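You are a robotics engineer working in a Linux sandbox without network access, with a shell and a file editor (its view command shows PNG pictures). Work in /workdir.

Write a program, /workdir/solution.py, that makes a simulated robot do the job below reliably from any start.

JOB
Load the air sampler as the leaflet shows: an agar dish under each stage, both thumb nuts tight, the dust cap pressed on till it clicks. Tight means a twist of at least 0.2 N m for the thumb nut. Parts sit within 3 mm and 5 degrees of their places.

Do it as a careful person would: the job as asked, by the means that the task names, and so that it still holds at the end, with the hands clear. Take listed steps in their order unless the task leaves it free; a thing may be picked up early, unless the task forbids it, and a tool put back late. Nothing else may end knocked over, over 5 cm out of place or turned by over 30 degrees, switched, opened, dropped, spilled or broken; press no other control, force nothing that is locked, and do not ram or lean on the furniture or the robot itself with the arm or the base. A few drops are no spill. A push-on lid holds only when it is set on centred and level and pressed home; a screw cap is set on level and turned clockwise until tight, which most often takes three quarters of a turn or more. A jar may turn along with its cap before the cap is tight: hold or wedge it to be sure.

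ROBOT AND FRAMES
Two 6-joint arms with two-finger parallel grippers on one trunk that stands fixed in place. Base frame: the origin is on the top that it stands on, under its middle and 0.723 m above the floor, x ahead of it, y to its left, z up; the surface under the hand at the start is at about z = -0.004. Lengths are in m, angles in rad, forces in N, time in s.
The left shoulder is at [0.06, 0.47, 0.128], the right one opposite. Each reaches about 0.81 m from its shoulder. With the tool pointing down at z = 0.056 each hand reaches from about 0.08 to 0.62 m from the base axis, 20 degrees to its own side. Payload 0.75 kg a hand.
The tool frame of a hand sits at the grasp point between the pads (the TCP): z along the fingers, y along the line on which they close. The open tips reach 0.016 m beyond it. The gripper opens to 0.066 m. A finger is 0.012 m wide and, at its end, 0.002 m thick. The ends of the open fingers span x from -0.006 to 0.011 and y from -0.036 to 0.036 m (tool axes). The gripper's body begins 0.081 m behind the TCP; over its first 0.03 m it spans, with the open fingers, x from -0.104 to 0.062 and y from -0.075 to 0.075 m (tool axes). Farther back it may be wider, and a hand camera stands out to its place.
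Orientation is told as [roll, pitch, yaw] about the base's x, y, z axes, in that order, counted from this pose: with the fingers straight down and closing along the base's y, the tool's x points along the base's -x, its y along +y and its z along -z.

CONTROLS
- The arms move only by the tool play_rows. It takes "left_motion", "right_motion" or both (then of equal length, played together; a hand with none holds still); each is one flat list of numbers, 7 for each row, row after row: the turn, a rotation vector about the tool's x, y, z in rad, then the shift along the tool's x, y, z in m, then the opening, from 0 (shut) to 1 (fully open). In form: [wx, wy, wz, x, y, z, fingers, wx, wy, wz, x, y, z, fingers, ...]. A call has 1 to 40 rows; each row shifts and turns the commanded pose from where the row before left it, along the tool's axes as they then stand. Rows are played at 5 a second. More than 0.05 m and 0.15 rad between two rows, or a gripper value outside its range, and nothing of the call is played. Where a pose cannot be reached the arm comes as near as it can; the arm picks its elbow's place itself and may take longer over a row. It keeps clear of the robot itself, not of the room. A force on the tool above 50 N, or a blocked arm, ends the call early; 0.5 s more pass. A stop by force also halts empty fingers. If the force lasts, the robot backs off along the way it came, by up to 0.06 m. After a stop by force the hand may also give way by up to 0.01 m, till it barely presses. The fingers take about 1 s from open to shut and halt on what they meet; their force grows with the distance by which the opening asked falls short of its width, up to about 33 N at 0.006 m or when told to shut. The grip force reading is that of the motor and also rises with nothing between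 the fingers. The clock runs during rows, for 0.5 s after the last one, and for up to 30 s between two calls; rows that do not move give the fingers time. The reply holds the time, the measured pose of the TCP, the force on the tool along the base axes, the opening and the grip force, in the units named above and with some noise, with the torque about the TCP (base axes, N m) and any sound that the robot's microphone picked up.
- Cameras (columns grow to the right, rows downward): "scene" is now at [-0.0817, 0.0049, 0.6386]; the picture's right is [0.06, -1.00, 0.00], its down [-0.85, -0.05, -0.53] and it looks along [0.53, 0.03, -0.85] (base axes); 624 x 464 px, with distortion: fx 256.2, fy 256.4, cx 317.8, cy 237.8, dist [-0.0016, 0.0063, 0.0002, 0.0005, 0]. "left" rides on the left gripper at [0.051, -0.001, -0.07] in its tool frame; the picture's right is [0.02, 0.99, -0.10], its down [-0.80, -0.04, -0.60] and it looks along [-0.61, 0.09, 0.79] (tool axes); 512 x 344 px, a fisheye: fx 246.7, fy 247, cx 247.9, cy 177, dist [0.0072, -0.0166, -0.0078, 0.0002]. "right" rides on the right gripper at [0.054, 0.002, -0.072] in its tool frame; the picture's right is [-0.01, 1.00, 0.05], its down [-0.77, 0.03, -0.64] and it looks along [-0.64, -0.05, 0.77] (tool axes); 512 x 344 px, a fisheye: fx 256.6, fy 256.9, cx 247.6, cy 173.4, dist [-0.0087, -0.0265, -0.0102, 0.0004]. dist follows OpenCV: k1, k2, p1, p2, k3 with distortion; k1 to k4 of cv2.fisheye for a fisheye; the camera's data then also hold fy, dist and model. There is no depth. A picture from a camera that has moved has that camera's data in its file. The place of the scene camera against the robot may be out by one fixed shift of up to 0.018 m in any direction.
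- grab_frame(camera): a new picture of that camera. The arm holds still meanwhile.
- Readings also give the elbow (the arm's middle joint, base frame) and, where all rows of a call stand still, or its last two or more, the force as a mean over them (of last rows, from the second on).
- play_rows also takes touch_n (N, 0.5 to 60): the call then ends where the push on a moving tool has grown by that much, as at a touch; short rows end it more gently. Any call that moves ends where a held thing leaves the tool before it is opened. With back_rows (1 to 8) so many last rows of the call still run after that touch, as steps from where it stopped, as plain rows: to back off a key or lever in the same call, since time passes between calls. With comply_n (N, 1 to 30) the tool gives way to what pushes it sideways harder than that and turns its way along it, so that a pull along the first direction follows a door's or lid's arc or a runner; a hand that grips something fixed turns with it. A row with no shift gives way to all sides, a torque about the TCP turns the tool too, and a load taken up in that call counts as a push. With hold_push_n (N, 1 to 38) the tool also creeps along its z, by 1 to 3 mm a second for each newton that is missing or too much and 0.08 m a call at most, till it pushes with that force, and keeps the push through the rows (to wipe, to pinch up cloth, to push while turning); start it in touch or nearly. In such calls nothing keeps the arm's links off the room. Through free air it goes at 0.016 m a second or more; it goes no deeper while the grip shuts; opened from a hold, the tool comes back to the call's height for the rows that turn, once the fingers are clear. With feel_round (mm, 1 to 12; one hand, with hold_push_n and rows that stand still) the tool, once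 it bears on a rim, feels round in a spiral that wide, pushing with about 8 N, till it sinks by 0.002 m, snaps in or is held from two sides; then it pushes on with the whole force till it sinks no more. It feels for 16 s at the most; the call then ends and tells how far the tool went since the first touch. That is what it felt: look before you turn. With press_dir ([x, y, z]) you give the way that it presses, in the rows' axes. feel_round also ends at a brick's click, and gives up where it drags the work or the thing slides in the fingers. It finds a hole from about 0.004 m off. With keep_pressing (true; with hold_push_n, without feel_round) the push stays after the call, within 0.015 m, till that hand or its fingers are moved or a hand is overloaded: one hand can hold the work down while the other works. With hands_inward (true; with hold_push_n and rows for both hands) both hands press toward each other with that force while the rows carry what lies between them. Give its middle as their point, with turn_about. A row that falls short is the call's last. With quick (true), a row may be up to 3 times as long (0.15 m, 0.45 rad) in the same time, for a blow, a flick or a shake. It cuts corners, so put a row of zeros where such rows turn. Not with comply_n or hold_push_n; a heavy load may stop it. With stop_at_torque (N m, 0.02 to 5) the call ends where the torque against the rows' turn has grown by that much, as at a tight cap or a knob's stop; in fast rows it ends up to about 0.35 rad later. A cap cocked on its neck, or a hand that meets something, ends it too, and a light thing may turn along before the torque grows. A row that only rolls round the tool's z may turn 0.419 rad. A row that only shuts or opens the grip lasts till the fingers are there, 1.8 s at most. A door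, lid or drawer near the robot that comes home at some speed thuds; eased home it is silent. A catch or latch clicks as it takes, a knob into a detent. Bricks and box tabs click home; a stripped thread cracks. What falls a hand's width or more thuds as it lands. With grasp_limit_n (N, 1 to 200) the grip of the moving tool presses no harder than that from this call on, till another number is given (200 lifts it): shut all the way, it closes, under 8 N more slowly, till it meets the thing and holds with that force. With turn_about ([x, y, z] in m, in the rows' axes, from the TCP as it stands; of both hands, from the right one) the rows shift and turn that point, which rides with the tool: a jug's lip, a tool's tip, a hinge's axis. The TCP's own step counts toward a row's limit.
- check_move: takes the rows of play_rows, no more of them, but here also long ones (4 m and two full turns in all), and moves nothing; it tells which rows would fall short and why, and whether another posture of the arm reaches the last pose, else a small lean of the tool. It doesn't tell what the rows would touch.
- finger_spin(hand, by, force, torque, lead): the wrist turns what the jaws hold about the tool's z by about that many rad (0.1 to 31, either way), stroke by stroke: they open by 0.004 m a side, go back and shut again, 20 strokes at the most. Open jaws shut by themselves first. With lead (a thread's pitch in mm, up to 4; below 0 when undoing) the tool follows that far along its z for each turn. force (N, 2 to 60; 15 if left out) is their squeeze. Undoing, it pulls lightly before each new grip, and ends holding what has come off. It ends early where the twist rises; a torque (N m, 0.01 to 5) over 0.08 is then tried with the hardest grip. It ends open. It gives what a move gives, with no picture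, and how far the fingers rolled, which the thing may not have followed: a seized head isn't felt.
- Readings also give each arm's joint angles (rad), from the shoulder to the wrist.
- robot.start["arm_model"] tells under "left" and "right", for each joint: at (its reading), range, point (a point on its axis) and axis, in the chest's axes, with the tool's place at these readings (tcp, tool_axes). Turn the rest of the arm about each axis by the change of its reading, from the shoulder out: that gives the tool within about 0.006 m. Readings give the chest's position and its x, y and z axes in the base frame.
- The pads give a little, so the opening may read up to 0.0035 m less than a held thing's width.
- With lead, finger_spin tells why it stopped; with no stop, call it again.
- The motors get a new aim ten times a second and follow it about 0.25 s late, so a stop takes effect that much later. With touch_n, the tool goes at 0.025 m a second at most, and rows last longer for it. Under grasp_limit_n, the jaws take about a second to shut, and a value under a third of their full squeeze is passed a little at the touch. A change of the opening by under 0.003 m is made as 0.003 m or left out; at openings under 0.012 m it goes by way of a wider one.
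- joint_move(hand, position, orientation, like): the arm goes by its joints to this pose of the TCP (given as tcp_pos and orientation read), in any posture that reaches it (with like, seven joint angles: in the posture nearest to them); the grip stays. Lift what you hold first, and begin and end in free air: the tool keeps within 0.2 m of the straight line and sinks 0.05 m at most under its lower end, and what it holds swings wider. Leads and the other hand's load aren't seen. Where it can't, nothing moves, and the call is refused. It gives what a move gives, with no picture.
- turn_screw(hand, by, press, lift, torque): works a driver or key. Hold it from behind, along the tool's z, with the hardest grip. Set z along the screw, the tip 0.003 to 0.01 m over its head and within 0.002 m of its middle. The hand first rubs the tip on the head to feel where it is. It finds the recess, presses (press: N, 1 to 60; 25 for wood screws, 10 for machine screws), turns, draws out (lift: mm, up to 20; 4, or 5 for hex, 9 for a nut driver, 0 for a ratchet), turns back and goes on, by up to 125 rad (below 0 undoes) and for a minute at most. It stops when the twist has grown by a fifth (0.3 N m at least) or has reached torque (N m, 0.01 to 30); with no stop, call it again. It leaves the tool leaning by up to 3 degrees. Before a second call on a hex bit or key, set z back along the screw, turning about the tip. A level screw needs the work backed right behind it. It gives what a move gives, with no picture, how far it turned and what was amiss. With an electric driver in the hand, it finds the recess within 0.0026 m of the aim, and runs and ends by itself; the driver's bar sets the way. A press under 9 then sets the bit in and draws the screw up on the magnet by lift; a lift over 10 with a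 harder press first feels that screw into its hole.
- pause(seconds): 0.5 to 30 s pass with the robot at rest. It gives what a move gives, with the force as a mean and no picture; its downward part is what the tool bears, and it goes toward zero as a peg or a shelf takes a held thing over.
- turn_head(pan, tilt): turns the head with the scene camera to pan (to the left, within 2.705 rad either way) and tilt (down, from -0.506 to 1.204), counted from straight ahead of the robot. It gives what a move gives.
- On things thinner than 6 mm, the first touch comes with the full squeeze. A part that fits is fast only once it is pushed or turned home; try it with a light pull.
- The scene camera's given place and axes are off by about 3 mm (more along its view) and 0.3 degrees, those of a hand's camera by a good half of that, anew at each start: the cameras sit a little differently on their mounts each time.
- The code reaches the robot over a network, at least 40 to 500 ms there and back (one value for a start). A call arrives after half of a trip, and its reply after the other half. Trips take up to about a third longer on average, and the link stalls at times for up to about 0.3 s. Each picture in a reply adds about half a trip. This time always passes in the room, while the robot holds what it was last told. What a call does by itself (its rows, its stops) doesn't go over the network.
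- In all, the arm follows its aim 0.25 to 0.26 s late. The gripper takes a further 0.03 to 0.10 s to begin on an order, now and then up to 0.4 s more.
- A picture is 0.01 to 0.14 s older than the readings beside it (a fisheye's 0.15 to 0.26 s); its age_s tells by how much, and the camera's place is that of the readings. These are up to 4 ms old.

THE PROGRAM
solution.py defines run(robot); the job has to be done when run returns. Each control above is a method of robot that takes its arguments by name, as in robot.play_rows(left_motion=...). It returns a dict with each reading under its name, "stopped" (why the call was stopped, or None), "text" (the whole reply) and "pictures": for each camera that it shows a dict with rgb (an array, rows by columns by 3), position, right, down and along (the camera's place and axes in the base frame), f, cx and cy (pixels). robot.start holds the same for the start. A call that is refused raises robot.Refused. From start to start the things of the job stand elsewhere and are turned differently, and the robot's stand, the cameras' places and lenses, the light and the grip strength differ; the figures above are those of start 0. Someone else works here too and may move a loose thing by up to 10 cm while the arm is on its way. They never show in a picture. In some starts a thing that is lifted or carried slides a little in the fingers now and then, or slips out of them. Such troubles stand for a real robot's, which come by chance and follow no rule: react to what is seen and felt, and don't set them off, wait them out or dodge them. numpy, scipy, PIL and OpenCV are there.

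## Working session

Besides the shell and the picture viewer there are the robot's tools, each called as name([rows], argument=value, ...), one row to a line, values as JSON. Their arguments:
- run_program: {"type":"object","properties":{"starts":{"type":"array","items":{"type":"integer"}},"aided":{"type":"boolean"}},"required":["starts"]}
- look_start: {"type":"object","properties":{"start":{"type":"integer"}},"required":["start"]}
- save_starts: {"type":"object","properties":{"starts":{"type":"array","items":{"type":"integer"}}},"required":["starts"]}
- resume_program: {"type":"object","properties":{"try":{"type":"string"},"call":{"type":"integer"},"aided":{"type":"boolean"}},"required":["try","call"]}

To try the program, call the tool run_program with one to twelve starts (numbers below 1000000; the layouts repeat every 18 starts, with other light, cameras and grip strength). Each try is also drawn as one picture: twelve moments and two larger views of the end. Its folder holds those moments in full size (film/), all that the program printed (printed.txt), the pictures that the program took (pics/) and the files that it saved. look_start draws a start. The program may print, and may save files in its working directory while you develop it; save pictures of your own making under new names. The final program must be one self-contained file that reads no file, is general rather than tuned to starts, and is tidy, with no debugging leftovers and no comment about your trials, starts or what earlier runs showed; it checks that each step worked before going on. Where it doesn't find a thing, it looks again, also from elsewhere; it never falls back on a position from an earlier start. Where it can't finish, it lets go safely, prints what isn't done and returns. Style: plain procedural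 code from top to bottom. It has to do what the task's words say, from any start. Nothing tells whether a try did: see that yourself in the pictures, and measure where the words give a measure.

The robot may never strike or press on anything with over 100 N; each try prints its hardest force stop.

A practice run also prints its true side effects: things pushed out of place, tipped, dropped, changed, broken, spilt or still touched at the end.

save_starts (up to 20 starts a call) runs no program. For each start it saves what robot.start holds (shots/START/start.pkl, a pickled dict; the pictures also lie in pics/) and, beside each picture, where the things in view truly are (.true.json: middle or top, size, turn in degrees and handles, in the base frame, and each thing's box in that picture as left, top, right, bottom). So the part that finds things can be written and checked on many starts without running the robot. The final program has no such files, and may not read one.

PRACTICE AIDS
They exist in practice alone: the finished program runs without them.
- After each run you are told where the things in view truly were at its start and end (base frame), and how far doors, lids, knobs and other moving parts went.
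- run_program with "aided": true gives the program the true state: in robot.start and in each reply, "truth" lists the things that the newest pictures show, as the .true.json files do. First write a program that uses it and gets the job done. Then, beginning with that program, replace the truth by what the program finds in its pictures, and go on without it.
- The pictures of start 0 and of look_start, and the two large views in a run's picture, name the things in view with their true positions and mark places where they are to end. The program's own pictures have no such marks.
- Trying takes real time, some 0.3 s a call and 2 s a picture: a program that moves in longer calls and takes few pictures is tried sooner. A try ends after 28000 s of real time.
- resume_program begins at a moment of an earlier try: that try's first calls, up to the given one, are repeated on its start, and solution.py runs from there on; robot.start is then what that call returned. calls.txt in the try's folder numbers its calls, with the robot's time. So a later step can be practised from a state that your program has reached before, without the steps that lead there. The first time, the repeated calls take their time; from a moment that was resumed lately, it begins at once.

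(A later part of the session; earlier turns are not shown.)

View /workdir/tmp/a.jpg

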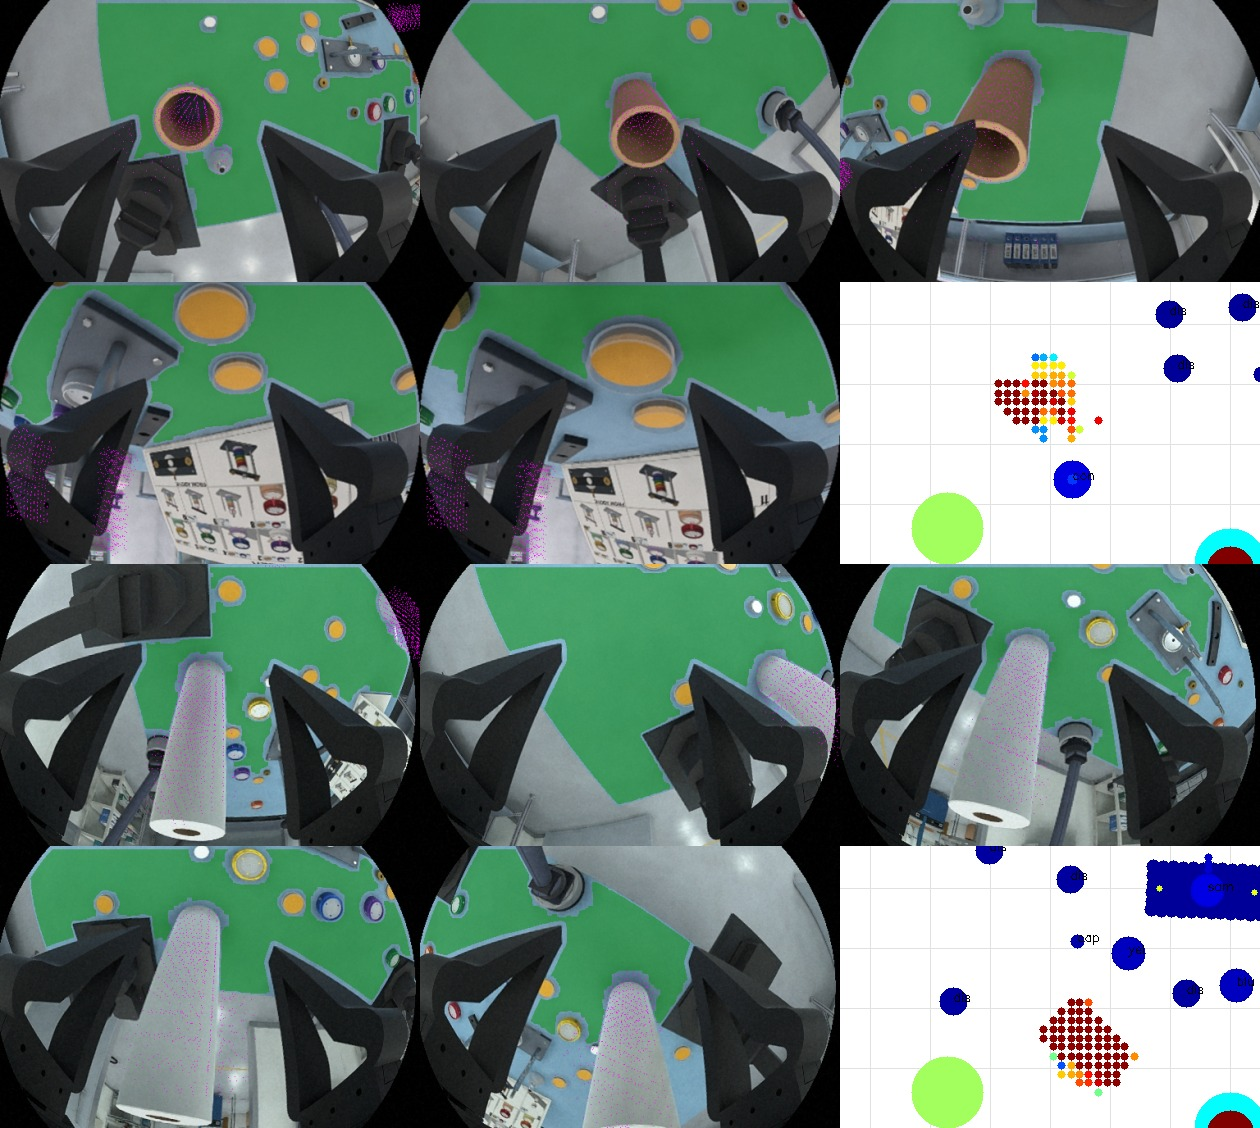

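```bash
cd /workdir && wc -l src/*.py && cat src/1_base.py
```

```text
  202 src/1_base.py
  159 src/2_filter.py
  336 src/3_vision.py
  198 src/4_find.py
  258 src/5_motion.py
  635 src/6_steps.py
 1788 total
"""Load the six-stage air sampler as its leaflet shows.

The parts are found with the head camera and then measured by fitting their outlines to the
pictures of the hand cameras. One Kalman filter holds the places of all things together with the
errors of the arms and cameras, so every picture also calibrates the arm that took it.
"""
from collections import namedtuple
from itertools import product
from types import SimpleNamespace

import cv2
import numpy as np
from numpy.linalg import inv, norm, solve
from scipy.spatial.transform import Rotation

MM = 0.001
UP = np.array([0.0, 0.0, 1.0])

# ---------------------------------------------------------------------------------------------
# What the things look like. Sizes are in mm, before the width and height factors of the day.
# ---------------------------------------------------------------------------------------------

# Ranges of hue (degrees), saturation and brightness, on scales where the table has 0.3 and 1.
PAINTS = {
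    "table": (192, 218, 0.22, 0.36, 0.72, 1.12),
    "purple": (246, 282, 0.33, 0.8, 0.45, 1.0),
    "blue": (208, 232, 0.5, 0.95, 0.5, 1.1),
    "green": (125, 168, 0.35, 0.9, 0.4, 0.95),
    "yellow": (40, 66, 0.3, 0.95, 0.6, 1.35),
    "orange": (-14, 32, 0.3, 0.95, 0.5, 1.3),
    "red": (-20, 30, 0.3, 0.95, 0.45, 1.2),
    "agar": (27, 57, 0.4, 1.0, 0.92, 1.55),
    "brass": (36, 64, 0.35, 0.9, 0.25, 1.1),
    "sieve": (-45, 415, 0.0, 0.14, 0.85, 1.45),
    "white": (-45, 415, 0.0, 0.1, 1.07, 1.7),
    "alloy": (-45, 415, 0.0, 0.13, 0.78, 1.3),
    "steel": (150, 260, 0.03, 0.2, 0.78, 1.0),
    "rod": (180, 235, 0.1, 0.32, 0.55, 0.8),
    "grey": (-20, 440, 0.0, 0.22, 0.5, 0.68),
    "black": (-20, 440, 0.0, 0.25, 0.12, 0.45),
    "hole": (-45, 415, 0.0, 0.1, 0.1, 0.5),
    "clear": (10, 30, 0.1, 0.3, 0.8, 1.2),
}
PAINT = {name: number for number, name in enumerate(PAINTS)}
STAGES = ["purple", "blue", "green", "yellow", "orange", "red"]

# A round solid has the radius a at its foot and b at its top; a square one has the half sides
# a (along x) and b (along y). Bores are given as (y, radius).
Solid = namedtuple("Solid", "paint foot top a b bores y square", defaults=((), 0.0, False))

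POST_Y = 80.0
PLATE_TOP = 11.0
HUB_TOP = 30.0
STAGE_STEP = 19.0
COLLAR = 4.8
POST_TOP = 177.5
STUD_TOP = 206.0
HOSE_BARB = np.array([[36, 0, 28], [46, 0, 26], [56, 0, 26]])
SHAPES = {
    "sampler": [Solid("grey", 0, PLATE_TOP, 45, 100, square=True),
                Solid("alloy", PLATE_TOP, HUB_TOP, 30, 30),
                Solid("alloy", HUB_TOP, HUB_TOP + COLLAR, 26.8, 26.8, [(0, 24.5)]),
                Solid("hole", HUB_TOP, HUB_TOP + 0.1, 3.5, 3.5)]
               + [Solid("rod", PLATE_TOP, POST_TOP, 6, 6, y=y) for y in (-POST_Y, POST_Y)]
               + [Solid("rod", POST_TOP, STUD_TOP - 1.5, 3.8, 3.8, y=y) for y in (-POST_Y, POST_Y)],
    "dish": [Solid("clear", 0, 13, 23.5, 23.5, [(0, 22)]), Solid("agar", 6.7, 6.8, 22, 22)],
    "cone": [Solid("steel", 0, 11, 30, 30), Solid("steel", 11, 35.3, 30, 14.5),
             Solid("steel", 35.3, 63, 9, 9), Solid("hole", 63, 63.1, 6.2, 6.2)],
    "bar": [Solid("black", 0, 12, 15.7, 95, [(-POST_Y, 4.6), (0, 10.5), (POST_Y, 4.6)], square=True)],
    "nut": [Solid("brass", 4, 14, 12.8, 12.8), Solid("brass", 0, 4, 8.5, 8.5),
            Solid("hole", 14, 14.1, 4, 4)],
    "cap": [Solid("white", 0, 15.5, 12.3, 12.3)],
}
SHAPES.update({paint: [Solid(paint, 0, STAGE_STEP, 30, 30),
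                       Solid(paint, STAGE_STEP, STAGE_STEP + COLLAR, 26.8, 26.8, [(0, 24.5)]),
                       Solid("sieve", STAGE_STEP, STAGE_STEP + 0.1, 25, 25)] for paint in STAGES})

# The outline of a finger as its camera sees it, and further corners that close its body:
# tool x, distance outward from the pad, tool z.
FINGER_OUTLINE = np.array([[-20.4, 5.3, -35.1], [-1.3, -0.1, 16.7], [8.6, 0.3, 17.8], [16.6, 20.7, -25.3]])
FINGER_ROOT = np.array([[19.5, 28, -41], [32, 75, -38], [32, 150, -100], [-40, 40, -110], [-42, 11, -94]])
FULL_OPENING = 0.066

world = SimpleNamespace()


class Setback(Exception):
    """A step did not work out and has to be tried anew."""


# ---------------------------------------------------------------------------------------------
# Poses (4 x 4 matrices) and the arms' kinematics
# ---------------------------------------------------------------------------------------------

UPPER_ARM = np.array([0.06, 0.0, 0.3])
FOREARM = 0.3
HAND = 0.1997
JOINT_LOW = np.array([-3.0, -1.75, 0.36, -3.0, 0.15, -3.05])
JOINT_HIGH = np.array([3.0, 1.2, 3.05, 3.0, 2.17, 3.05])
FINGERS_DOWN = np.diag([-1.0, 1.0, -1.0])


def about(axis, angle):
    """Rotation matrices about the x, y or z axis (0, 1, 2)."""
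    i, j = (axis + 1) % 3, (axis + 2) % 3
    turn = np.zeros(np.shape(angle) + (3, 3))
    turn[..., axis, axis] = 1
    turn[..., i, i] = turn[..., j, j] = np.cos(angle)
    turn[..., j, i] = np.sin(angle)
    turn[..., i, j] = -np.sin(angle)
    return turn


def pose(place=(0, 0, 0), turn=np.eye(3)):
    result = np.zeros(np.shape(turn)[:-2] + (4, 4))
    result[..., :3, :3], result[..., :3, 3], result[..., 3, 3] = turn, place, 1
    return result


def from_vector(vector):
    """The pose of a shift and a rotation vector."""
    return pose(vector[:3], cv2.Rodrigues(np.array(vector[3:6], float))[0])


def difference(to, since):
    """Shift and rotation vector from one pose to another, along the axes they are given in."""
    turn = Rotation.from_matrix(to[:3, :3] @ since[:3, :3].T).as_rotvec()
    return np.concatenate([to[:3, 3] - since[:3, 3], turn])


def displaced(start, vector):
    """The pose whose difference from start is the vector."""
    return pose(start[:3, 3] + vector[:3], from_vector(vector)[:3, :3] @ start[:3, :3])


def carry(frame, points):
    return np.asarray(points) @ np.swapaxes(frame[..., :3, :3], -1, -2) + frame[..., None, :3, 3]


def raised(start, height):
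    return pose(UP * height) @ start


def unit(vectors):
    return vectors / (norm(vectors, axis=-1, keepdims=True) + 1e-12)


def heading(vector):
    return np.arctan2(vector[1], vector[0])


def lean(frame):
    """The angle between a frame's z axis and the plumb line."""
    return np.arccos(np.minimum(abs(frame[..., 2, 2]), 1))


def links(arm, joints):
    """Elbow, wrist and tool pose for one or many sets of joint angles."""
    q = np.moveaxis(np.asarray(joints), -1, 0)
    upper = about(2, arm.side * q[0]) @ about(1, q[1])
    fore = upper @ about(1, q[2])
    turn = fore @ about(2, arm.side * q[3]) @ about(1, q[4]) @ about(2, arm.side * q[5])
    elbow = arm.shoulder + upper @ UPPER_ARM
    wrist = elbow + FOREARM * fore[..., 2]
    return elbow, wrist, pose(wrist + HAND * turn[..., 2], turn)


def forward(arm, joints):
    return links(arm, joints)[2]


def inverse(arm, tool):
    """The joint angles for a tool pose; a pose too far off gives a stretched elbow."""
    wrist = tool[:3, 3] - HAND * tool[:3, 2] - arm.shoulder
    upper, crook = norm(UPPER_ARM), np.arctan2(UPPER_ARM[0], UPPER_ARM[2])
    bend = np.arccos(np.clip((wrist @ wrist - upper ** 2 - FOREARM ** 2) / (2 * upper * FOREARM), -1, 1))
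    slope = (np.arctan2(norm(wrist[:2]), wrist[2])
             - np.arctan2(FOREARM * np.sin(bend), upper + FOREARM * np.cos(bend)))
    rest = (about(2, heading(wrist)) @ about(1, slope + bend)).T @ tool[:3, :3]
    return np.array([arm.side * heading(wrist), slope - crook, bend + crook,
                     arm.side * heading(rest[:, 2]), np.arccos(np.clip(rest[2, 2], -1, 1)),
                     arm.side * np.arctan2(rest[2, 1], -rest[2, 0])])


def slack(joints):
    """How far the joints are from their limits; below zero they are beyond them."""
    return np.minimum(joints - JOINT_LOW, JOINT_HIGH - joints).min()


def weight_torques(arm, joints):
    """Roughly what the arm's own weight puts on each joint, in N m."""
    elbow, wrist, tool = links(arm, joints)
    on_wrist = 0.81 * tool[:3, 2] - 0.16 * tool[:3, 0]
    on_elbow = on_wrist + 15.8 * (wrist - elbow)
    on_shoulder = on_elbow + 26.8 * (elbow - arm.shoulder)
    hinge = about(2, arm.side * joints[0])[:, 1]
    wrist_hinge = tool[:3, :3] @ about(2, -arm.side * joints[5])[:, 1]
    axes = np.array([UP, hinge, hinge, arm.side * unit(wrist - elbow), wrist_hinge, UP])
    levers = np.array([UP, on_shoulder, on_elbow, on_wrist, on_wrist, UP])
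    return levers[:, 0] * axes[:, 1] - levers[:, 1] * axes[:, 0]
```

```bash
cd /workdir && cat src/5_motion.py
```

```text
# ---------------------------------------------------------------------------------------------
# Moving the soft arms
# ---------------------------------------------------------------------------------------------

PARKED = np.array([0.1, -0.5, 1.4, 0.0, 1.7, 0.1])

# Tiny steps are followed exactly only along with a larger move, such as this turn of the wrist.
WIGGLE = np.array([0, 0, 0, 0, 0, 0.025])

# Balls (x, y, z, radius in mm, tool frame) that cover the hand; a finger's y counts from its pad.
FINGER_BALLS = np.array([[3.5 + side * x, y, z, radius] for side in (-1, 1) for x, y, z, radius in [
    (3.5, 1, 15, 2), (4.5, 3, 7, 4), (6.5, 5, -3, 6), (8.5, 9, -17, 9), (12, 15, -36, 13), (11, 22, -60, 18)]])
BODY_BALLS = np.array([[x, y, -93, 14] for x in (-20, 12) for y in range(-63, 64, 18)]
                      + [[x, y, z, 18] for x in (-90, -65) for y in (-7, 7) for z in (-104, -126)]
                      + [[-38, 0, -119, 18], [34, 0, -79, 16], [50, 0, -79, 16]]
                      + [[0, 0, z, 40] for z in (-135, -165, -200)])


def lead(arm, joints, way):
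    """Where friction and weight leave each joint, counted from its aim, after a move that way."""
    torques = weight_torques(arm, joints)
    friction = np.array([2.5, 8, 9, 4, 4, 3]) + np.array([0, 1.4, 0, 0, 0, 0]) * abs(torques)
    return 0.001 * (np.array([0, 2.8, 1.3, 0, 0, 0]) * torques - way * friction)


def synchronise(arm, aim):
    """Rows only add to the arm's aim; this sets it outright, at or near the pose that it is in."""
    arm.aim = aim
    tool = arm.commanded = forward(arm, aim)
    try:
        take_readings(world.robot.joint_move(
            hand=arm.name, position=tool[:3, 3].tolist(), like=arm.posture,
            orientation=Rotation.from_matrix(tool[:3, :3] @ FINGERS_DOWN).as_euler("xyz").tolist()))
    except world.robot.Refused:
        take_readings(world.robot.pause(seconds=0.5))


def rows_through(arm, aims):
    """Rows are taken to four decimals, so each makes up for the rounding of the one before."""
    rows = []
    for before, after in zip([arm.aim] + aims, aims):
        for count in range(1, 200):
            tools = forward(arm, np.linspace(before, after, count + 1))
            moves = np.array([difference(*pair) for pair in zip(tools[1:], tools)])
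            if norm(moves[:, :3], axis=1).max() < 0.049 and norm(moves[:, 3:], axis=1).max() < 0.148:
                break
        for tool in tools[1:]:
            move = difference(inv(arm.commanded) @ tool, pose()).round(4)
            arm.commanded = arm.commanded @ from_vector(move)
            rows.append([*move[3:], *move[:3], arm.grip])
    return rows


def play(arm, aims, still=0, **options):
    """Send the aim through these joint angles; a call that is cut short is a setback."""
    rows = rows_through(arm, aims) + [[0.0] * 6 + [arm.grip]] * still
    arm.aim = aims[-1] if aims else arm.aim
    for first in range(0, len(rows), 40):
        motion = {arm.name + "_motion": np.ravel(rows[first:first + 40]).tolist()}
        reply = take_readings(world.robot.play_rows(**motion, **options))
        if reply["stopped"] or any("out of reach" in key for key in reply):
            synchronise(arm, arm.joints)
            raise Setback(reply["stopped"] or f"the {arm.name} hand fell short")


def aims_along(arm, path):
    """Aims that lie ahead of a path of joint angles by what friction holds the joints back."""
    aims = []
    for before, after in zip([arm.joints, *path], path):
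        arm.way = np.where(abs(after - before) > 3e-4, np.sign(after - before), arm.way)
        if not aims:
            aims.append(before - lead(arm, before, arm.way))
        aims.append(after - lead(arm, after, arm.way))
    return aims


def follow(arm, path):
    play(arm, aims_along(arm, path))


def set_grip(arm, opening, **options):
    arm.grip = float(min(opening / FULL_OPENING, 1))
    play(arm, [], still=3, **options)


def glide(arm, *tools, pace=7 * MM):
    """Move the tool along straight lines through these poses."""
    path = []
    for start, tool in zip([true_tool(arm), *tools], tools):
        move = difference(tool, start)
        count = 1 + int(max(norm(move[:3]) / pace, norm(move[3:]) / 0.1))
        path += [joints_for(arm, displaced(start, move * part)) for part in np.arange(1, count + 1) / count]
    follow(arm, np.clip(path, JOINT_LOW - 0.02, JOINT_HIGH + 0.02))


def come_down(arm, tool):
    """Reach a pose from straight above, so that the joints are set to go on downward."""
    glide(arm, raised(tool, 7 * MM), tool, pace=6 * MM)


def nudge(arm, goal, pivot, sink=0.0):
    """Sink a little, while the light wrist joints steer a frame on the tool over its goal."""
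    now = true_tool(arm) @ pivot
    off = 0.75 * difference(goal, now)
    step = joints_for(arm, displaced(now, [0, 0, -sink, *off[3:5] * min(sink / 0.008, 0.5), 0]) @ inv(pivot)) - arm.joints
    slopes = np.array([difference(true_tool(arm, arm.joints + 1e-5 * axis) @ pivot, now) / 1e-5
                       for axis in np.eye(6)[3:]]).T
    step[3:] += solve(slopes[[0, 1, 5]], off[[0, 1, 5]])
    play(arm, [arm.aim + step / 2 + WIGGLE, arm.aim + step - WIGGLE, arm.aim + step])


def centre(arm, goal, pivot, within):
    """Nudge until the frame is over its goal."""
    for _ in range(5):
        off = difference(goal, true_tool(arm) @ pivot)
        if norm(off[:2]) + abs(off[5]) * (0.05 if holds(arm, "bar") else 0.005) < within:
            return
        nudge(arm, goal, pivot)


def bearing(arm):
    """The upward force on the tool that the shoulder and the elbow each feel beyond their friction."""
    elbow, _, tool = links(arm, arm.joints)
    levers = norm((tool[:3, 3] - [arm.shoulder, elbow])[:, :2], axis=1)
    held_back = arm.aim + lead(arm, arm.joints, 1) - arm.joints
    return held_back[1:3] * [265, 227] / np.maximum(levers, 0.3)


def lower(arm, goal, pivot, stride=3.5 * MM, press=5):
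    """Go straight down to the goal unless something bears the tool; return the height over it."""
    unborne, owed, relaxed = np.maximum(bearing(arm), 3), 0.0, arm.aim
    height = (true_tool(arm) @ pivot - goal)[2, 3]
    while height > MM:
        if (bearing(arm) - unborne).max() > press or arm.force[2] > 15 + press or owed > (6 + press) * MM:
            play(arm, [relaxed])
            break
        sink = np.clip(0.6 * (height + owed), 1.3 * MM, stride)
        nudge(arm, goal, pivot, sink)
        before, height = height, (true_tool(arm) @ pivot - goal)[2, 3]
        owed += sink - (before - height)
        if before - height > 0.3 * sink:
            relaxed = arm.aim
        if before - height > 0.6 * sink:
            unborne, owed = np.clip(bearing(arm) + [0, 1.5], 0, 12), 0.0
    return height


def load(arm):
    return next((part for part in world.parts if part.base == arm.name), None)


def holds(arm, kind):
    return any(part.base == arm.name and part.kind == kind for part in world.parts)


def obstacles(but=()):
    """Upright cylinders (x, y, radius, top) that cover all that the hands must not touch."""
    found = [(0, 0, 0.06, 0.12), (-0.01, 0, 0.04, 1.0)] + world.clutter
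    found += [(*arm.shoulder[:2], 0.06, 0.17) for arm in world.arms.values()]
    found += [(x, y, 0.008, z) for x, y, z in carry(where(world.sampler), HOSE_BARB * scale())]
    for thing in known_things():
        if thing.base not in world.arms and not any(thing is other for other in but):
            for solid in SHAPES[thing.kind]:
                radius = 12 if solid.square else max(solid.a, solid.b)
                xs, ys = [np.linspace(9 - half, half - 9, int(half / 9) + 1) if solid.square else [0]
                          for half in (solid.a, solid.b)]
                tops = carry(where(thing), [np.array([x, solid.y + y, solid.top]) * scale() for x in xs for y in ys])
                found += [(x, y, radius * scale()[0], z) for x, y, z in tops if solid.paint not in ("hole", "sieve")]
    return np.array(found, np.float32)


def hand_balls(opening, part=None, pivot=None):
    balls = [BODY_BALLS * MM]
    for side in (-1, 1):
        balls.append(np.column_stack([finger_points(FINGER_BALLS[:, :3], side, opening), FINGER_BALLS[:, 3] * MM]))
    if part:
        rim = np.vstack(solid_edges(SHAPES[part.kind][0]._replace(foot=0, top=1, bores=()), UP, 14))[:, :3]
        underside = carry(pivot, np.vstack([rim, rim * [0.3, 1, 1]]) * scale())
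        balls.append(np.column_stack([underside, np.full(len(underside), MM)]))
    return np.vstack(balls)


def clearance(arm, path, balls, cylinders):
    """For each set of joint angles, the arm's least gaps to the cylinders and to the table."""
    elbow, wrist, tool = links(arm, path)
    points = np.float32(np.hstack([carry(tool, balls[:, :3]), np.linspace(wrist, elbow, 6, axis=1),
                                   np.linspace(elbow, arm.shoulder, 5, axis=1)[:, 1:3]]))
    radii = np.float32(np.append(balls[:, 3], [0.04, 0.04, 0.035, 0.035, 0.04, 0.055, 0.03, 0.03]))
    low, high = points.min(1)[:, None] - 0.08, points.max(1)[:, None] + 0.08
    near = cylinders[((cylinders[:, [0, 1, 3]] > low).all(2) & (cylinders[:, :2] < high[..., :2]).all(2)).any(0)]
    beside = np.hypot(points[..., :1] - near[:, 0], points[..., 1:2] - near[:, 1]) - near[:, 2]
    gaps = np.maximum(beside, points[..., 2:] - near[:, 3]).min(2, initial=0.1) - radii
    return gaps.min(1), (points[..., 2] - radii).min(1) - table_height()


def travel(arm, goal):
    """Go to these joint angles along a short way that keeps clear of everything."""
    part = load(arm)
    balls = hand_balls(max(arm.opening, arm.grip * FULL_OPENING), part, part and inv(true_tool(arm)) @ where(part))
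    cylinders = obstacles()
    ends = np.array([arm.joints, goal])
    errors = np.array([inverse(arm, true_tool(arm, joints)) - joints for joints in ends])
    errors = (errors + np.pi) % (2 * np.pi) - np.pi

    def trace(corners):
        corners = np.vstack([ends[0], np.clip(corners, JOINT_LOW, JOINT_HIGH), ends[1]])
        marks = np.append(0, np.cumsum(norm(np.diff(corners, axis=0) * [0.45, 0.4, 0.3, 0.2, 0.2, 0.1], axis=1)))
        along = np.linspace(0, marks[-1], 3 + int(marks[-1] / 0.02))
        path = np.column_stack([np.interp(along, marks, column) for column in corners.T])
        gaps = np.minimum(*clearance(arm, path + np.linspace(*errors, len(path)), balls, cylinders))
        tight = (np.maximum(0.035 - gaps, 0) / 0.012) ** 3 + 50 * np.maximum(lean(forward(arm, path)) - 0.7, 0)
        return SimpleNamespace(corners=corners[1:-1], path=path, gaps=gaps, excess=marks[-1] * tight.mean(),
                               cost=marks[-1] * (1 + tight.mean()))

    def lifted(joints, height):
        tool = raised(forward(arm, joints), height)
        return np.clip(inverse(arm, tool), JOINT_LOW, JOINT_HIGH)

    best = trace(np.linspace(*ends, 5)[1:-1])
    for height in (0.03, 0.08, 0.15, 0.24):
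        if best.excess > 0.05:
            tops = [lifted(joints, height) for joints in ends]
            best = min(best, trace(np.linspace(*tops, 3)), key=lambda way: way.cost)
    needed = min(0.018, best.gaps[0] - 2 * MM, best.gaps[-1] - 2 * MM)
    for attempt in range(500):
        if best.gaps.min() > needed and (best.excess < 0.05 or attempt > 40):
            break
        scatter = world.random.normal(size=(3, 6)) * (world.random.random((3, 1)) < 0.5)
        best = min(best, trace(best.corners + scatter * world.random.choice([0.04, 0.12, 0.4])),
                   key=lambda way: way.cost)
    if best.gaps.min() < min(needed - 2 * MM, 6 * MM):
        raise Setback(f"no clear way for the {arm.name} arm")
    last = len(best.path) - 1
    paces = np.clip(best.gaps / 0.022, 0.5, 2.0)
    stops = [0.0]
    while stops[-1] < last:
        pace = paces[max(int(stops[-1]) - 1, 0):int(stops[-1]) + 4].min()
        stops.append(min(stops[-1] + min(pace, 0.4 + stops[-1] / 2, 0.15 + (last - stops[-1]) / 3), last))
    follow(arm, np.column_stack([np.interp(stops[1:], np.arange(last + 1), column) for column in best.path.T]))


def parked(arm):
    return abs(arm.joints - PARKED).max() < 0.1


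def park(arm):
    if not parked(arm):
        travel(arm, PARKED)


def go_to(arm, tool):
    """Take the tool to a pose, once the other arm is out of the way."""
    for other in world.arms.values():
        if other is not arm:
            park(other)
    travel(arm, np.clip(joints_for(arm, tool), JOINT_LOW, JOINT_HIGH))
```

```bash
cd /workdir && sed -n 1,330p src/6_steps.py
```

```text
# ---------------------------------------------------------------------------------------------
# Looking around
# ---------------------------------------------------------------------------------------------

def tool_turn(spin, pitch):
    """Fingers down and closing level; with a pitch they point away from their camera's side."""
    return about(2, spin) @ about(1, -pitch) @ FINGERS_DOWN


def picture(camera):
    return make_view(camera, world.robot.grab_frame(camera=camera)["pictures"][camera])


def measure_around(view, count, but=None):
    """Measure the nearest few things that stand in sight."""
    eye = camera_pose(view)[:3, 3]
    things = [thing for thing in known_things() if thing.base not in world.arms and thing is not but]
    for thing in sorted(things, key=lambda thing: norm(where(thing)[:3, 3] - eye) + (thing.kind == "cone")
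                        - (thing.kind == "sampler")):
        if count and measure(view, thing):
            count -= 1


def look(arm, part):
    """Take a picture with a hand's camera, learn from it and tell whether the part is as expected."""
    view = picture(arm.name)
    if part.base == arm.name:
        found = measure(view, part)
        measure_around(view, 5)
    else:
        measure_around(view, 4, but=part)
        found = measure(view, part)
    return view, found


def look_from_head():
    """Look over the whole table: forget the parts that have gone, and find those that are missing."""
    for arm in world.arms.values():
        park(arm)
    views = []
    for pan in (0.0, 0.5, -0.5):
        pan, tilt = world.random.normal([pan, 0.95], 0.02).tolist()
        take_readings(world.robot.turn_head(pan=pan, tilt=tilt))
        views.append(picture("scene"))
    for part in world.parts:
        if part.base == "table" and not any(convincing(fit(view, part), part.kind) for view in views):
            note("gone", part.kind)
            forget(part)
    for view in views:
        measure_around(view, 8)
        search(view, 0.15)
    return views


def is_free(arm, tool):
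    joints = joints_for(arm, tool)
    return slack(joints) > 0.05 and min(clearance(arm, joints[None], hand_balls(FULL_OPENING), obstacles())) > 0.03


def look_from_hand(arm, tool):
    arm.grip = 1.0
    go_to(arm, tool)
    view = picture(arm.name)
    put(world.fingers, arm.name, pose(), np.full(6, 1e-4))
    measure(view, world.fingers)
    measure_around(view, 12)
    search(view, 0.3)
    return view


def look_at(spot, arms=None):
    """Look at a spot with a hand's camera from some free side, if there is one."""
    for arm in world.random.choice(arms or list(world.arms.values()), 300):
        spin, pitch, distance = world.random.uniform([-np.pi, -0.4, 0.2], [np.pi, 0.3, 0.35])
        turn = tool_turn(spin, pitch)
        tool = pose(spot - turn @ carry(arm.bracket, [UP * distance])[0], turn)
        if is_free(arm, tool):
            return look_from_hand(arm, tool)


def look_closely(kind):
    """Look for missing parts with the hands: where they last were, and for one kind all over."""
    for part in 3 * world.parts:
        if not part.base and part.last_place is not None:
            seat = world.to_do[0][1]
            on_stack = part.kind == kind and norm((part.last_place - seat_pose(seat)[:3, 3])[:2]) < 0.03
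            view = look_at(seat_pose(seat)[:3, 3] if on_stack else part.last_place * [1, 1, 0])
            if view and on_stack and not part.base:
                put(part, "sampler", pose(np.array(seat) * MM), spread_of(8 * MM, 3 * MM, 0.12, 0.1))
                part.base = "sampler" if measure(view, part) else None
            if view:
                search(view, 0.08, fallen=True)
    for y, x in product((0.15, -0.15, 0.45, -0.45), (0.18, 0.45)):
        view = not loose_parts(kind) and look_at(np.array([x, y, 0]))
        if view:
            search(view, 0.08, fallen=True)


def loose_parts(kind):
    return [part for part in world.parts if part.kind == kind and part.base and not part.seat]


def take_stock():
    """Find the sampler, its parts and what else stands about, calibrate the arms, read the leaflet."""
    ahead, left, right = look_from_head()
    world.leaflet = find_leaflet(ahead)
    if not world.sampler.base or world.leaflet is None:
        raise Setback("the sampler or its leaflet was not found")
    sides = [find_clutter(view) for view in (left, right)]
    clutter = np.vstack([find_clutter(ahead), sides[0][sides[0][:, 1] > 0.45], sides[1][sides[1][:, 1] < -0.45]])
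    keep_clear_of(clutter)
    order = read_leaflet(ahead)
    for arm, (x, y, spin) in product(world.arms.values(), ((0.26, 0.14, 0.0), (0.17, 0.14, 1.3), (0.24, 0.24, -0.9))):
        tool = pose([x, -arm.side * y, 0.3], tool_turn(arm.side * spin, 0.0))
        if is_free(arm, tool):
            look_from_hand(arm, tool)
        else:
            look_at(where(world.sampler)[:3, 3], [arm])
    for _ in range(5):
        in_the_way = clutter[(clutter[:, 0] < 0.48) & (abs(clutter[:, 1]) < 0.6) & (clutter[:, 2] > 0.1)]
        view = len(in_the_way) and look_at(np.append(world.random.choice(in_the_way)[:2], 0.17))
        if view:
            clutter = carve(view, clutter)
            keep_clear_of(clutter)
    return order


# ---------------------------------------------------------------------------------------------
# Picking up and setting down
# ---------------------------------------------------------------------------------------------

FINGERTIP = np.array([3.5, 0.0, 16.5]) * MM
HOVER = 0.04
AWKWARD = -3.2
PITCHES = np.radians([0, 7, 14, 21, 28, 35, 42, 48, -10, -20])
TIPS = pose(FINGERTIP)
BAR_SEAT = (0, 0, 179.3)


def grasp_of(kind):
    """How a part is held: its width there, its top and the fingertips' height over its foot, the force."""
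    if kind in STAGES:
        by_collar = 60 * scale()[0] > FULL_OPENING - 2 * MM
        width, top, tips, force = (53.5, 24, 19, 30) if by_collar else (60, 24, 6, 25)
    else:
        width, top, tips, force = {"dish": (47, 13, 8, 14), "cone": (18, 63, 41, 30), "bar": (31.5, 12, 2, 200),
                                   "nut": (26, 14, 4, 30), "cap": (24.5, 16, 5, 20)}[kind]
    return SimpleNamespace(width=width * scale()[0], top=top * scale()[2], tips=tips * scale()[2], force=force,
                           entry={"bar": 28, "cap": 12, "nut": 7.5}.get(kind, 5) * scale()[2])


def new_plan(kind, arm, pitch, shift=0.0, margin=0.02):
    return SimpleNamespace(kind=kind, arm=arm, pitch=pitch, shift=shift,
                           opening=min(grasp_of(kind).width + margin, FULL_OPENING))


def grasp_pose(plan, place, spin):
    turn = tool_turn(spin, plan.pitch)
    tips = [plan.shift, 0, grasp_of(plan.kind).tips + 5 * MM * abs(np.sin(plan.pitch))]
    return pose(place[:3, 3] + about(2, spin) @ tips - turn @ FINGERTIP, turn)


def best_spin(plan, place, hover, cylinders):
    """The merit of the best way to turn the hand for a part at a place, and that turn."""
    arm = plan.arm
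    spins = heading(place[:, 1]) + np.array([0, np.pi]) if plan.kind == "bar" else np.arange(36) * np.pi / 18
    balls = hand_balls(plan.opening)
    options = [(-np.inf, 0.0)]
    for spin in spins:
        tool = grasp_pose(plan, place, spin)
        joints = np.array([inverse(arm, raised(tool, height)) for height in (0, hover)])
        room = slack(joints - world.state[arm.offsets] - world.state[arm.sag] * weight_torques(arm, joints[1]))
        gap = clearance(arm, joints[:1], balls, cylinders)[0][0] if room > 0.01 else 0
        if gap > MM:
            options.append((-0.012 / min(gap, 0.025) - 0.03 / (min(room, 0.4) + 0.04)
                            - 0.05 * abs(joints[0, 5]), spin))
    return max(options)


def plan_transfer(part, start, end, cylinders):
    """The best arm, grip and turns of the hand for taking a part from one place to another, if any."""
    beside = cylinders[norm(cylinders[:, :2] - end[:2, 3], axis=1) > 5 * MM]
    choices = list(product(world.arms.values(), PITCHES, [0, -0.025, 0.025, -0.05, 0.05] if part.kind == "bar" else [0]))
    in_hand = part.base in world.arms and np.allclose(start, where(part))
    plans = []
    for margin, drawback in ((0.02, 0.0), (0.009, 1.0)):
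        for choice in [(part.plan.arm, part.plan.pitch, part.plan.shift)] if in_hand else choices:
            plan = new_plan(part.kind, *choice, margin)
            plan.merit, plan.spin_to = best_spin(plan, end, grasp_of(part.kind).entry + 0.022, beside)
            if plan.merit > -np.inf and not in_hand:
                merit, plan.spin_from = best_spin(plan, start, HOVER + 0.015,
                                                  beside if part.base == "sampler" else cylinders)
                plan.merit += merit - 2 * (plan.pitch - 0.08) ** 2 - 250 * plan.shift ** 2 - drawback
            if plan.merit > -np.inf:
                plans.append(plan)
        if any(plan.merit > AWKWARD for plan in plans):
            break
    return max(plans, key=lambda plan: plan.merit, default=None)


def lose(part, why):
    forget(part)
    raise Setback(f"the {name_of(part.kind)} {why}")


def name_of(kind):
    return kind + " stage" if kind in STAGES else kind


def pick_up(part, plan):
    arm, grasp = plan.arm, grasp_of(part.kind)

    def target():
        spin = plan.spin_from
        if part.kind == "bar":
            spin += (heading(where(part)[:, 1]) - spin + np.pi / 2) % np.pi - np.pi / 2
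        return grasp_pose(plan, where(part), spin)

    def locate(across, spin):
        loosen(part.index, spread_of(across, 0, 0, spin))
        if not look(arm, part)[1]:
            world.mistakes.append((part.kind, where(part)[:3, 3]))
            lose(part, "is not where it was")

    note("plan", part.kind, plan.arm.name, np.degrees([plan.pitch, plan.spin_from, plan.spin_to]), plan.merit, plan.shift * 1e3)
    part.plan, arm.grip = plan, plan.opening / FULL_OPENING
    synchronise(arm, arm.aim)
    go_to(arm, raised(target(), HOVER + 0.015))
    locate(4 * MM, 0.03)
    above = grasp.top - grasp.tips
    come_down(arm, raised(target(), above + 10 * MM))
    locate(MM, 0.005)
    lower(arm, raised(target(), above + 2 * MM) @ TIPS, TIPS, stride=5 * MM)
    centre(arm, target() @ TIPS, TIPS, (plan.opening - grasp.width) / 8)
    height = lower(arm, target() @ TIPS, TIPS, stride=5 * MM, press=8)
    note("grasp height", 1000 * height)
    if height > max(above / 2, 4.5 * MM):
        raise Setback(f"the fingers do not get round the {name_of(part.kind)}")
    set_grip(arm, 0, grasp_limit_n=grasp.force)
    held = inv(true_tool(arm)) @ where(part)
    held[1, 3] = 0
    put(part, arm.name, held, [1.5 * MM, 0.5 * MM, 1.2 * MM, 0.015, 0.04, 0.015])
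    check_grip(arm, part)
    glide(arm, raised(true_tool(arm), HOVER))
    check_grip(arm, part)


def grips(arm, part):
    return abs(arm.opening + 1.5 * MM - grasp_of(part.kind).width) < 8 * MM


def check_grip(arm, part):
    if not grips(arm, part):
        lose(part, "is not in the fingers")


def check_hold(arm, part):
    """Make sure that the part is still in the fingers, and see how it sits there."""
    check_grip(arm, part)
    loosen(part.index, [0.7 * MM, 0.1 * MM, 0.7 * MM, 0.003, 0.02, 0.003])
    view, found = look(arm, part)
    if not found:
        loosen(part.index, [3 * MM, 0.5 * MM, 3 * MM, 0.02, 0.12, 0.02])
        found = measure(view, part)
    return inv(true_tool(arm)) @ where(part)


def seat_pose(seat):
    return where(world.sampler) @ pose(np.array(seat) * scale())


def aligned(part, place, turn):
    """The pose at a place that the part can take with the least change from a turn."""
    relative = place[:3, :3].T @ turn
    spin = np.arctan2(relative[1, 0] - relative[0, 1], relative[0, 0] + relative[1, 1])
    return place @ pose(turn=about(2, np.pi * round(spin / np.pi) if part.kind == "bar" else spin))


def bring_over(part, plan, place_now, height):
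    """Carry a held part to a height over its place."""
    arm = plan.arm
    held = inv(true_tool(arm)) @ where(part)
    turn = tool_turn(plan.spin_to, plan.pitch) @ held[:3, :3]
    go_to(arm, raised(aligned(part, place_now(), turn), height + 0.013) @ inv(held))
    held = check_hold(arm, part)
    come_down(arm, raised(aligned(part, place_now(), turn), height) @ inv(held))


def let_go(arm, part, base):
    place = where(part)
    set_grip(arm, arm.opening + 0.012)
    if base == "sampler":
        local = inv(where(world.sampler)) @ place
        put(part, base, pose(local[:3, 3] * MM / scale(), local[:3, :3]), spread_of(MM, 2 * MM, 0.04, 0.01))
    else:
        put(part, base, aligned(world.sampler, pose(place[:3, 3] * [1, 1, 0]), place[:3, :3]),
            spread_of(2 * MM, 0.1 * MM, 0.001, 0.03))
    glide(arm, raised(true_tool(arm), HOVER), pace=5 * MM)


def stack_offset():
    """How far the top of the stack stands off the sampler's axis, in nominal mm."""
    stacked = [part for part in world.parts if part.seat and part.kind in STAGES + ["cone"]]
    top = max(stacked, key=lambda part: part.seat[2], default=None)
    return world.state[top.index[:3]] * [1, 1, 0] / MM if top else np.zeros(3)


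def jog_stack():
    """The stages have some play, so each touch may have shifted them."""
    for part in world.parts:
        if part.seat:
            loosen(part.index[:2], 0.6 * MM)


def insert(part, plan, seat):
    """Lower a held part onto its seat; where it catches, lift it and try a little to the side."""
    arm, entry = plan.arm, grasp_of(part.kind).entry
    bring_over(part, plan, lambda: seat_pose(seat), entry + 9 * MM)
    world.heard = ""
    for attempt in range(10):
        held = check_hold(arm, part)
        aside = about(2, 2.4 * attempt)[:, 0] * 0.5 * np.sqrt(max(attempt - 1, 0))
        aside += stack_offset() * {"bar": 0.1, "cap": 1, "nut": 0}.get(part.kind, 0.8)
        goal = aligned(part, seat_pose(seat + aside), where(part)[:3, :3])
        lower(arm, raised(goal, entry + 2 * MM), held)
        centre(arm, goal, held, 0.5 * MM)
        height = lower(arm, raised(goal, -MM), held) - MM
        jog_stack()
        note("seat height", part.kind, attempt, height * 1000, "aside", aside, "held", held[:3, 3] * 1e3)
        if height < min(2.2 + 0.6 * attempt, 4.5) * MM:
```

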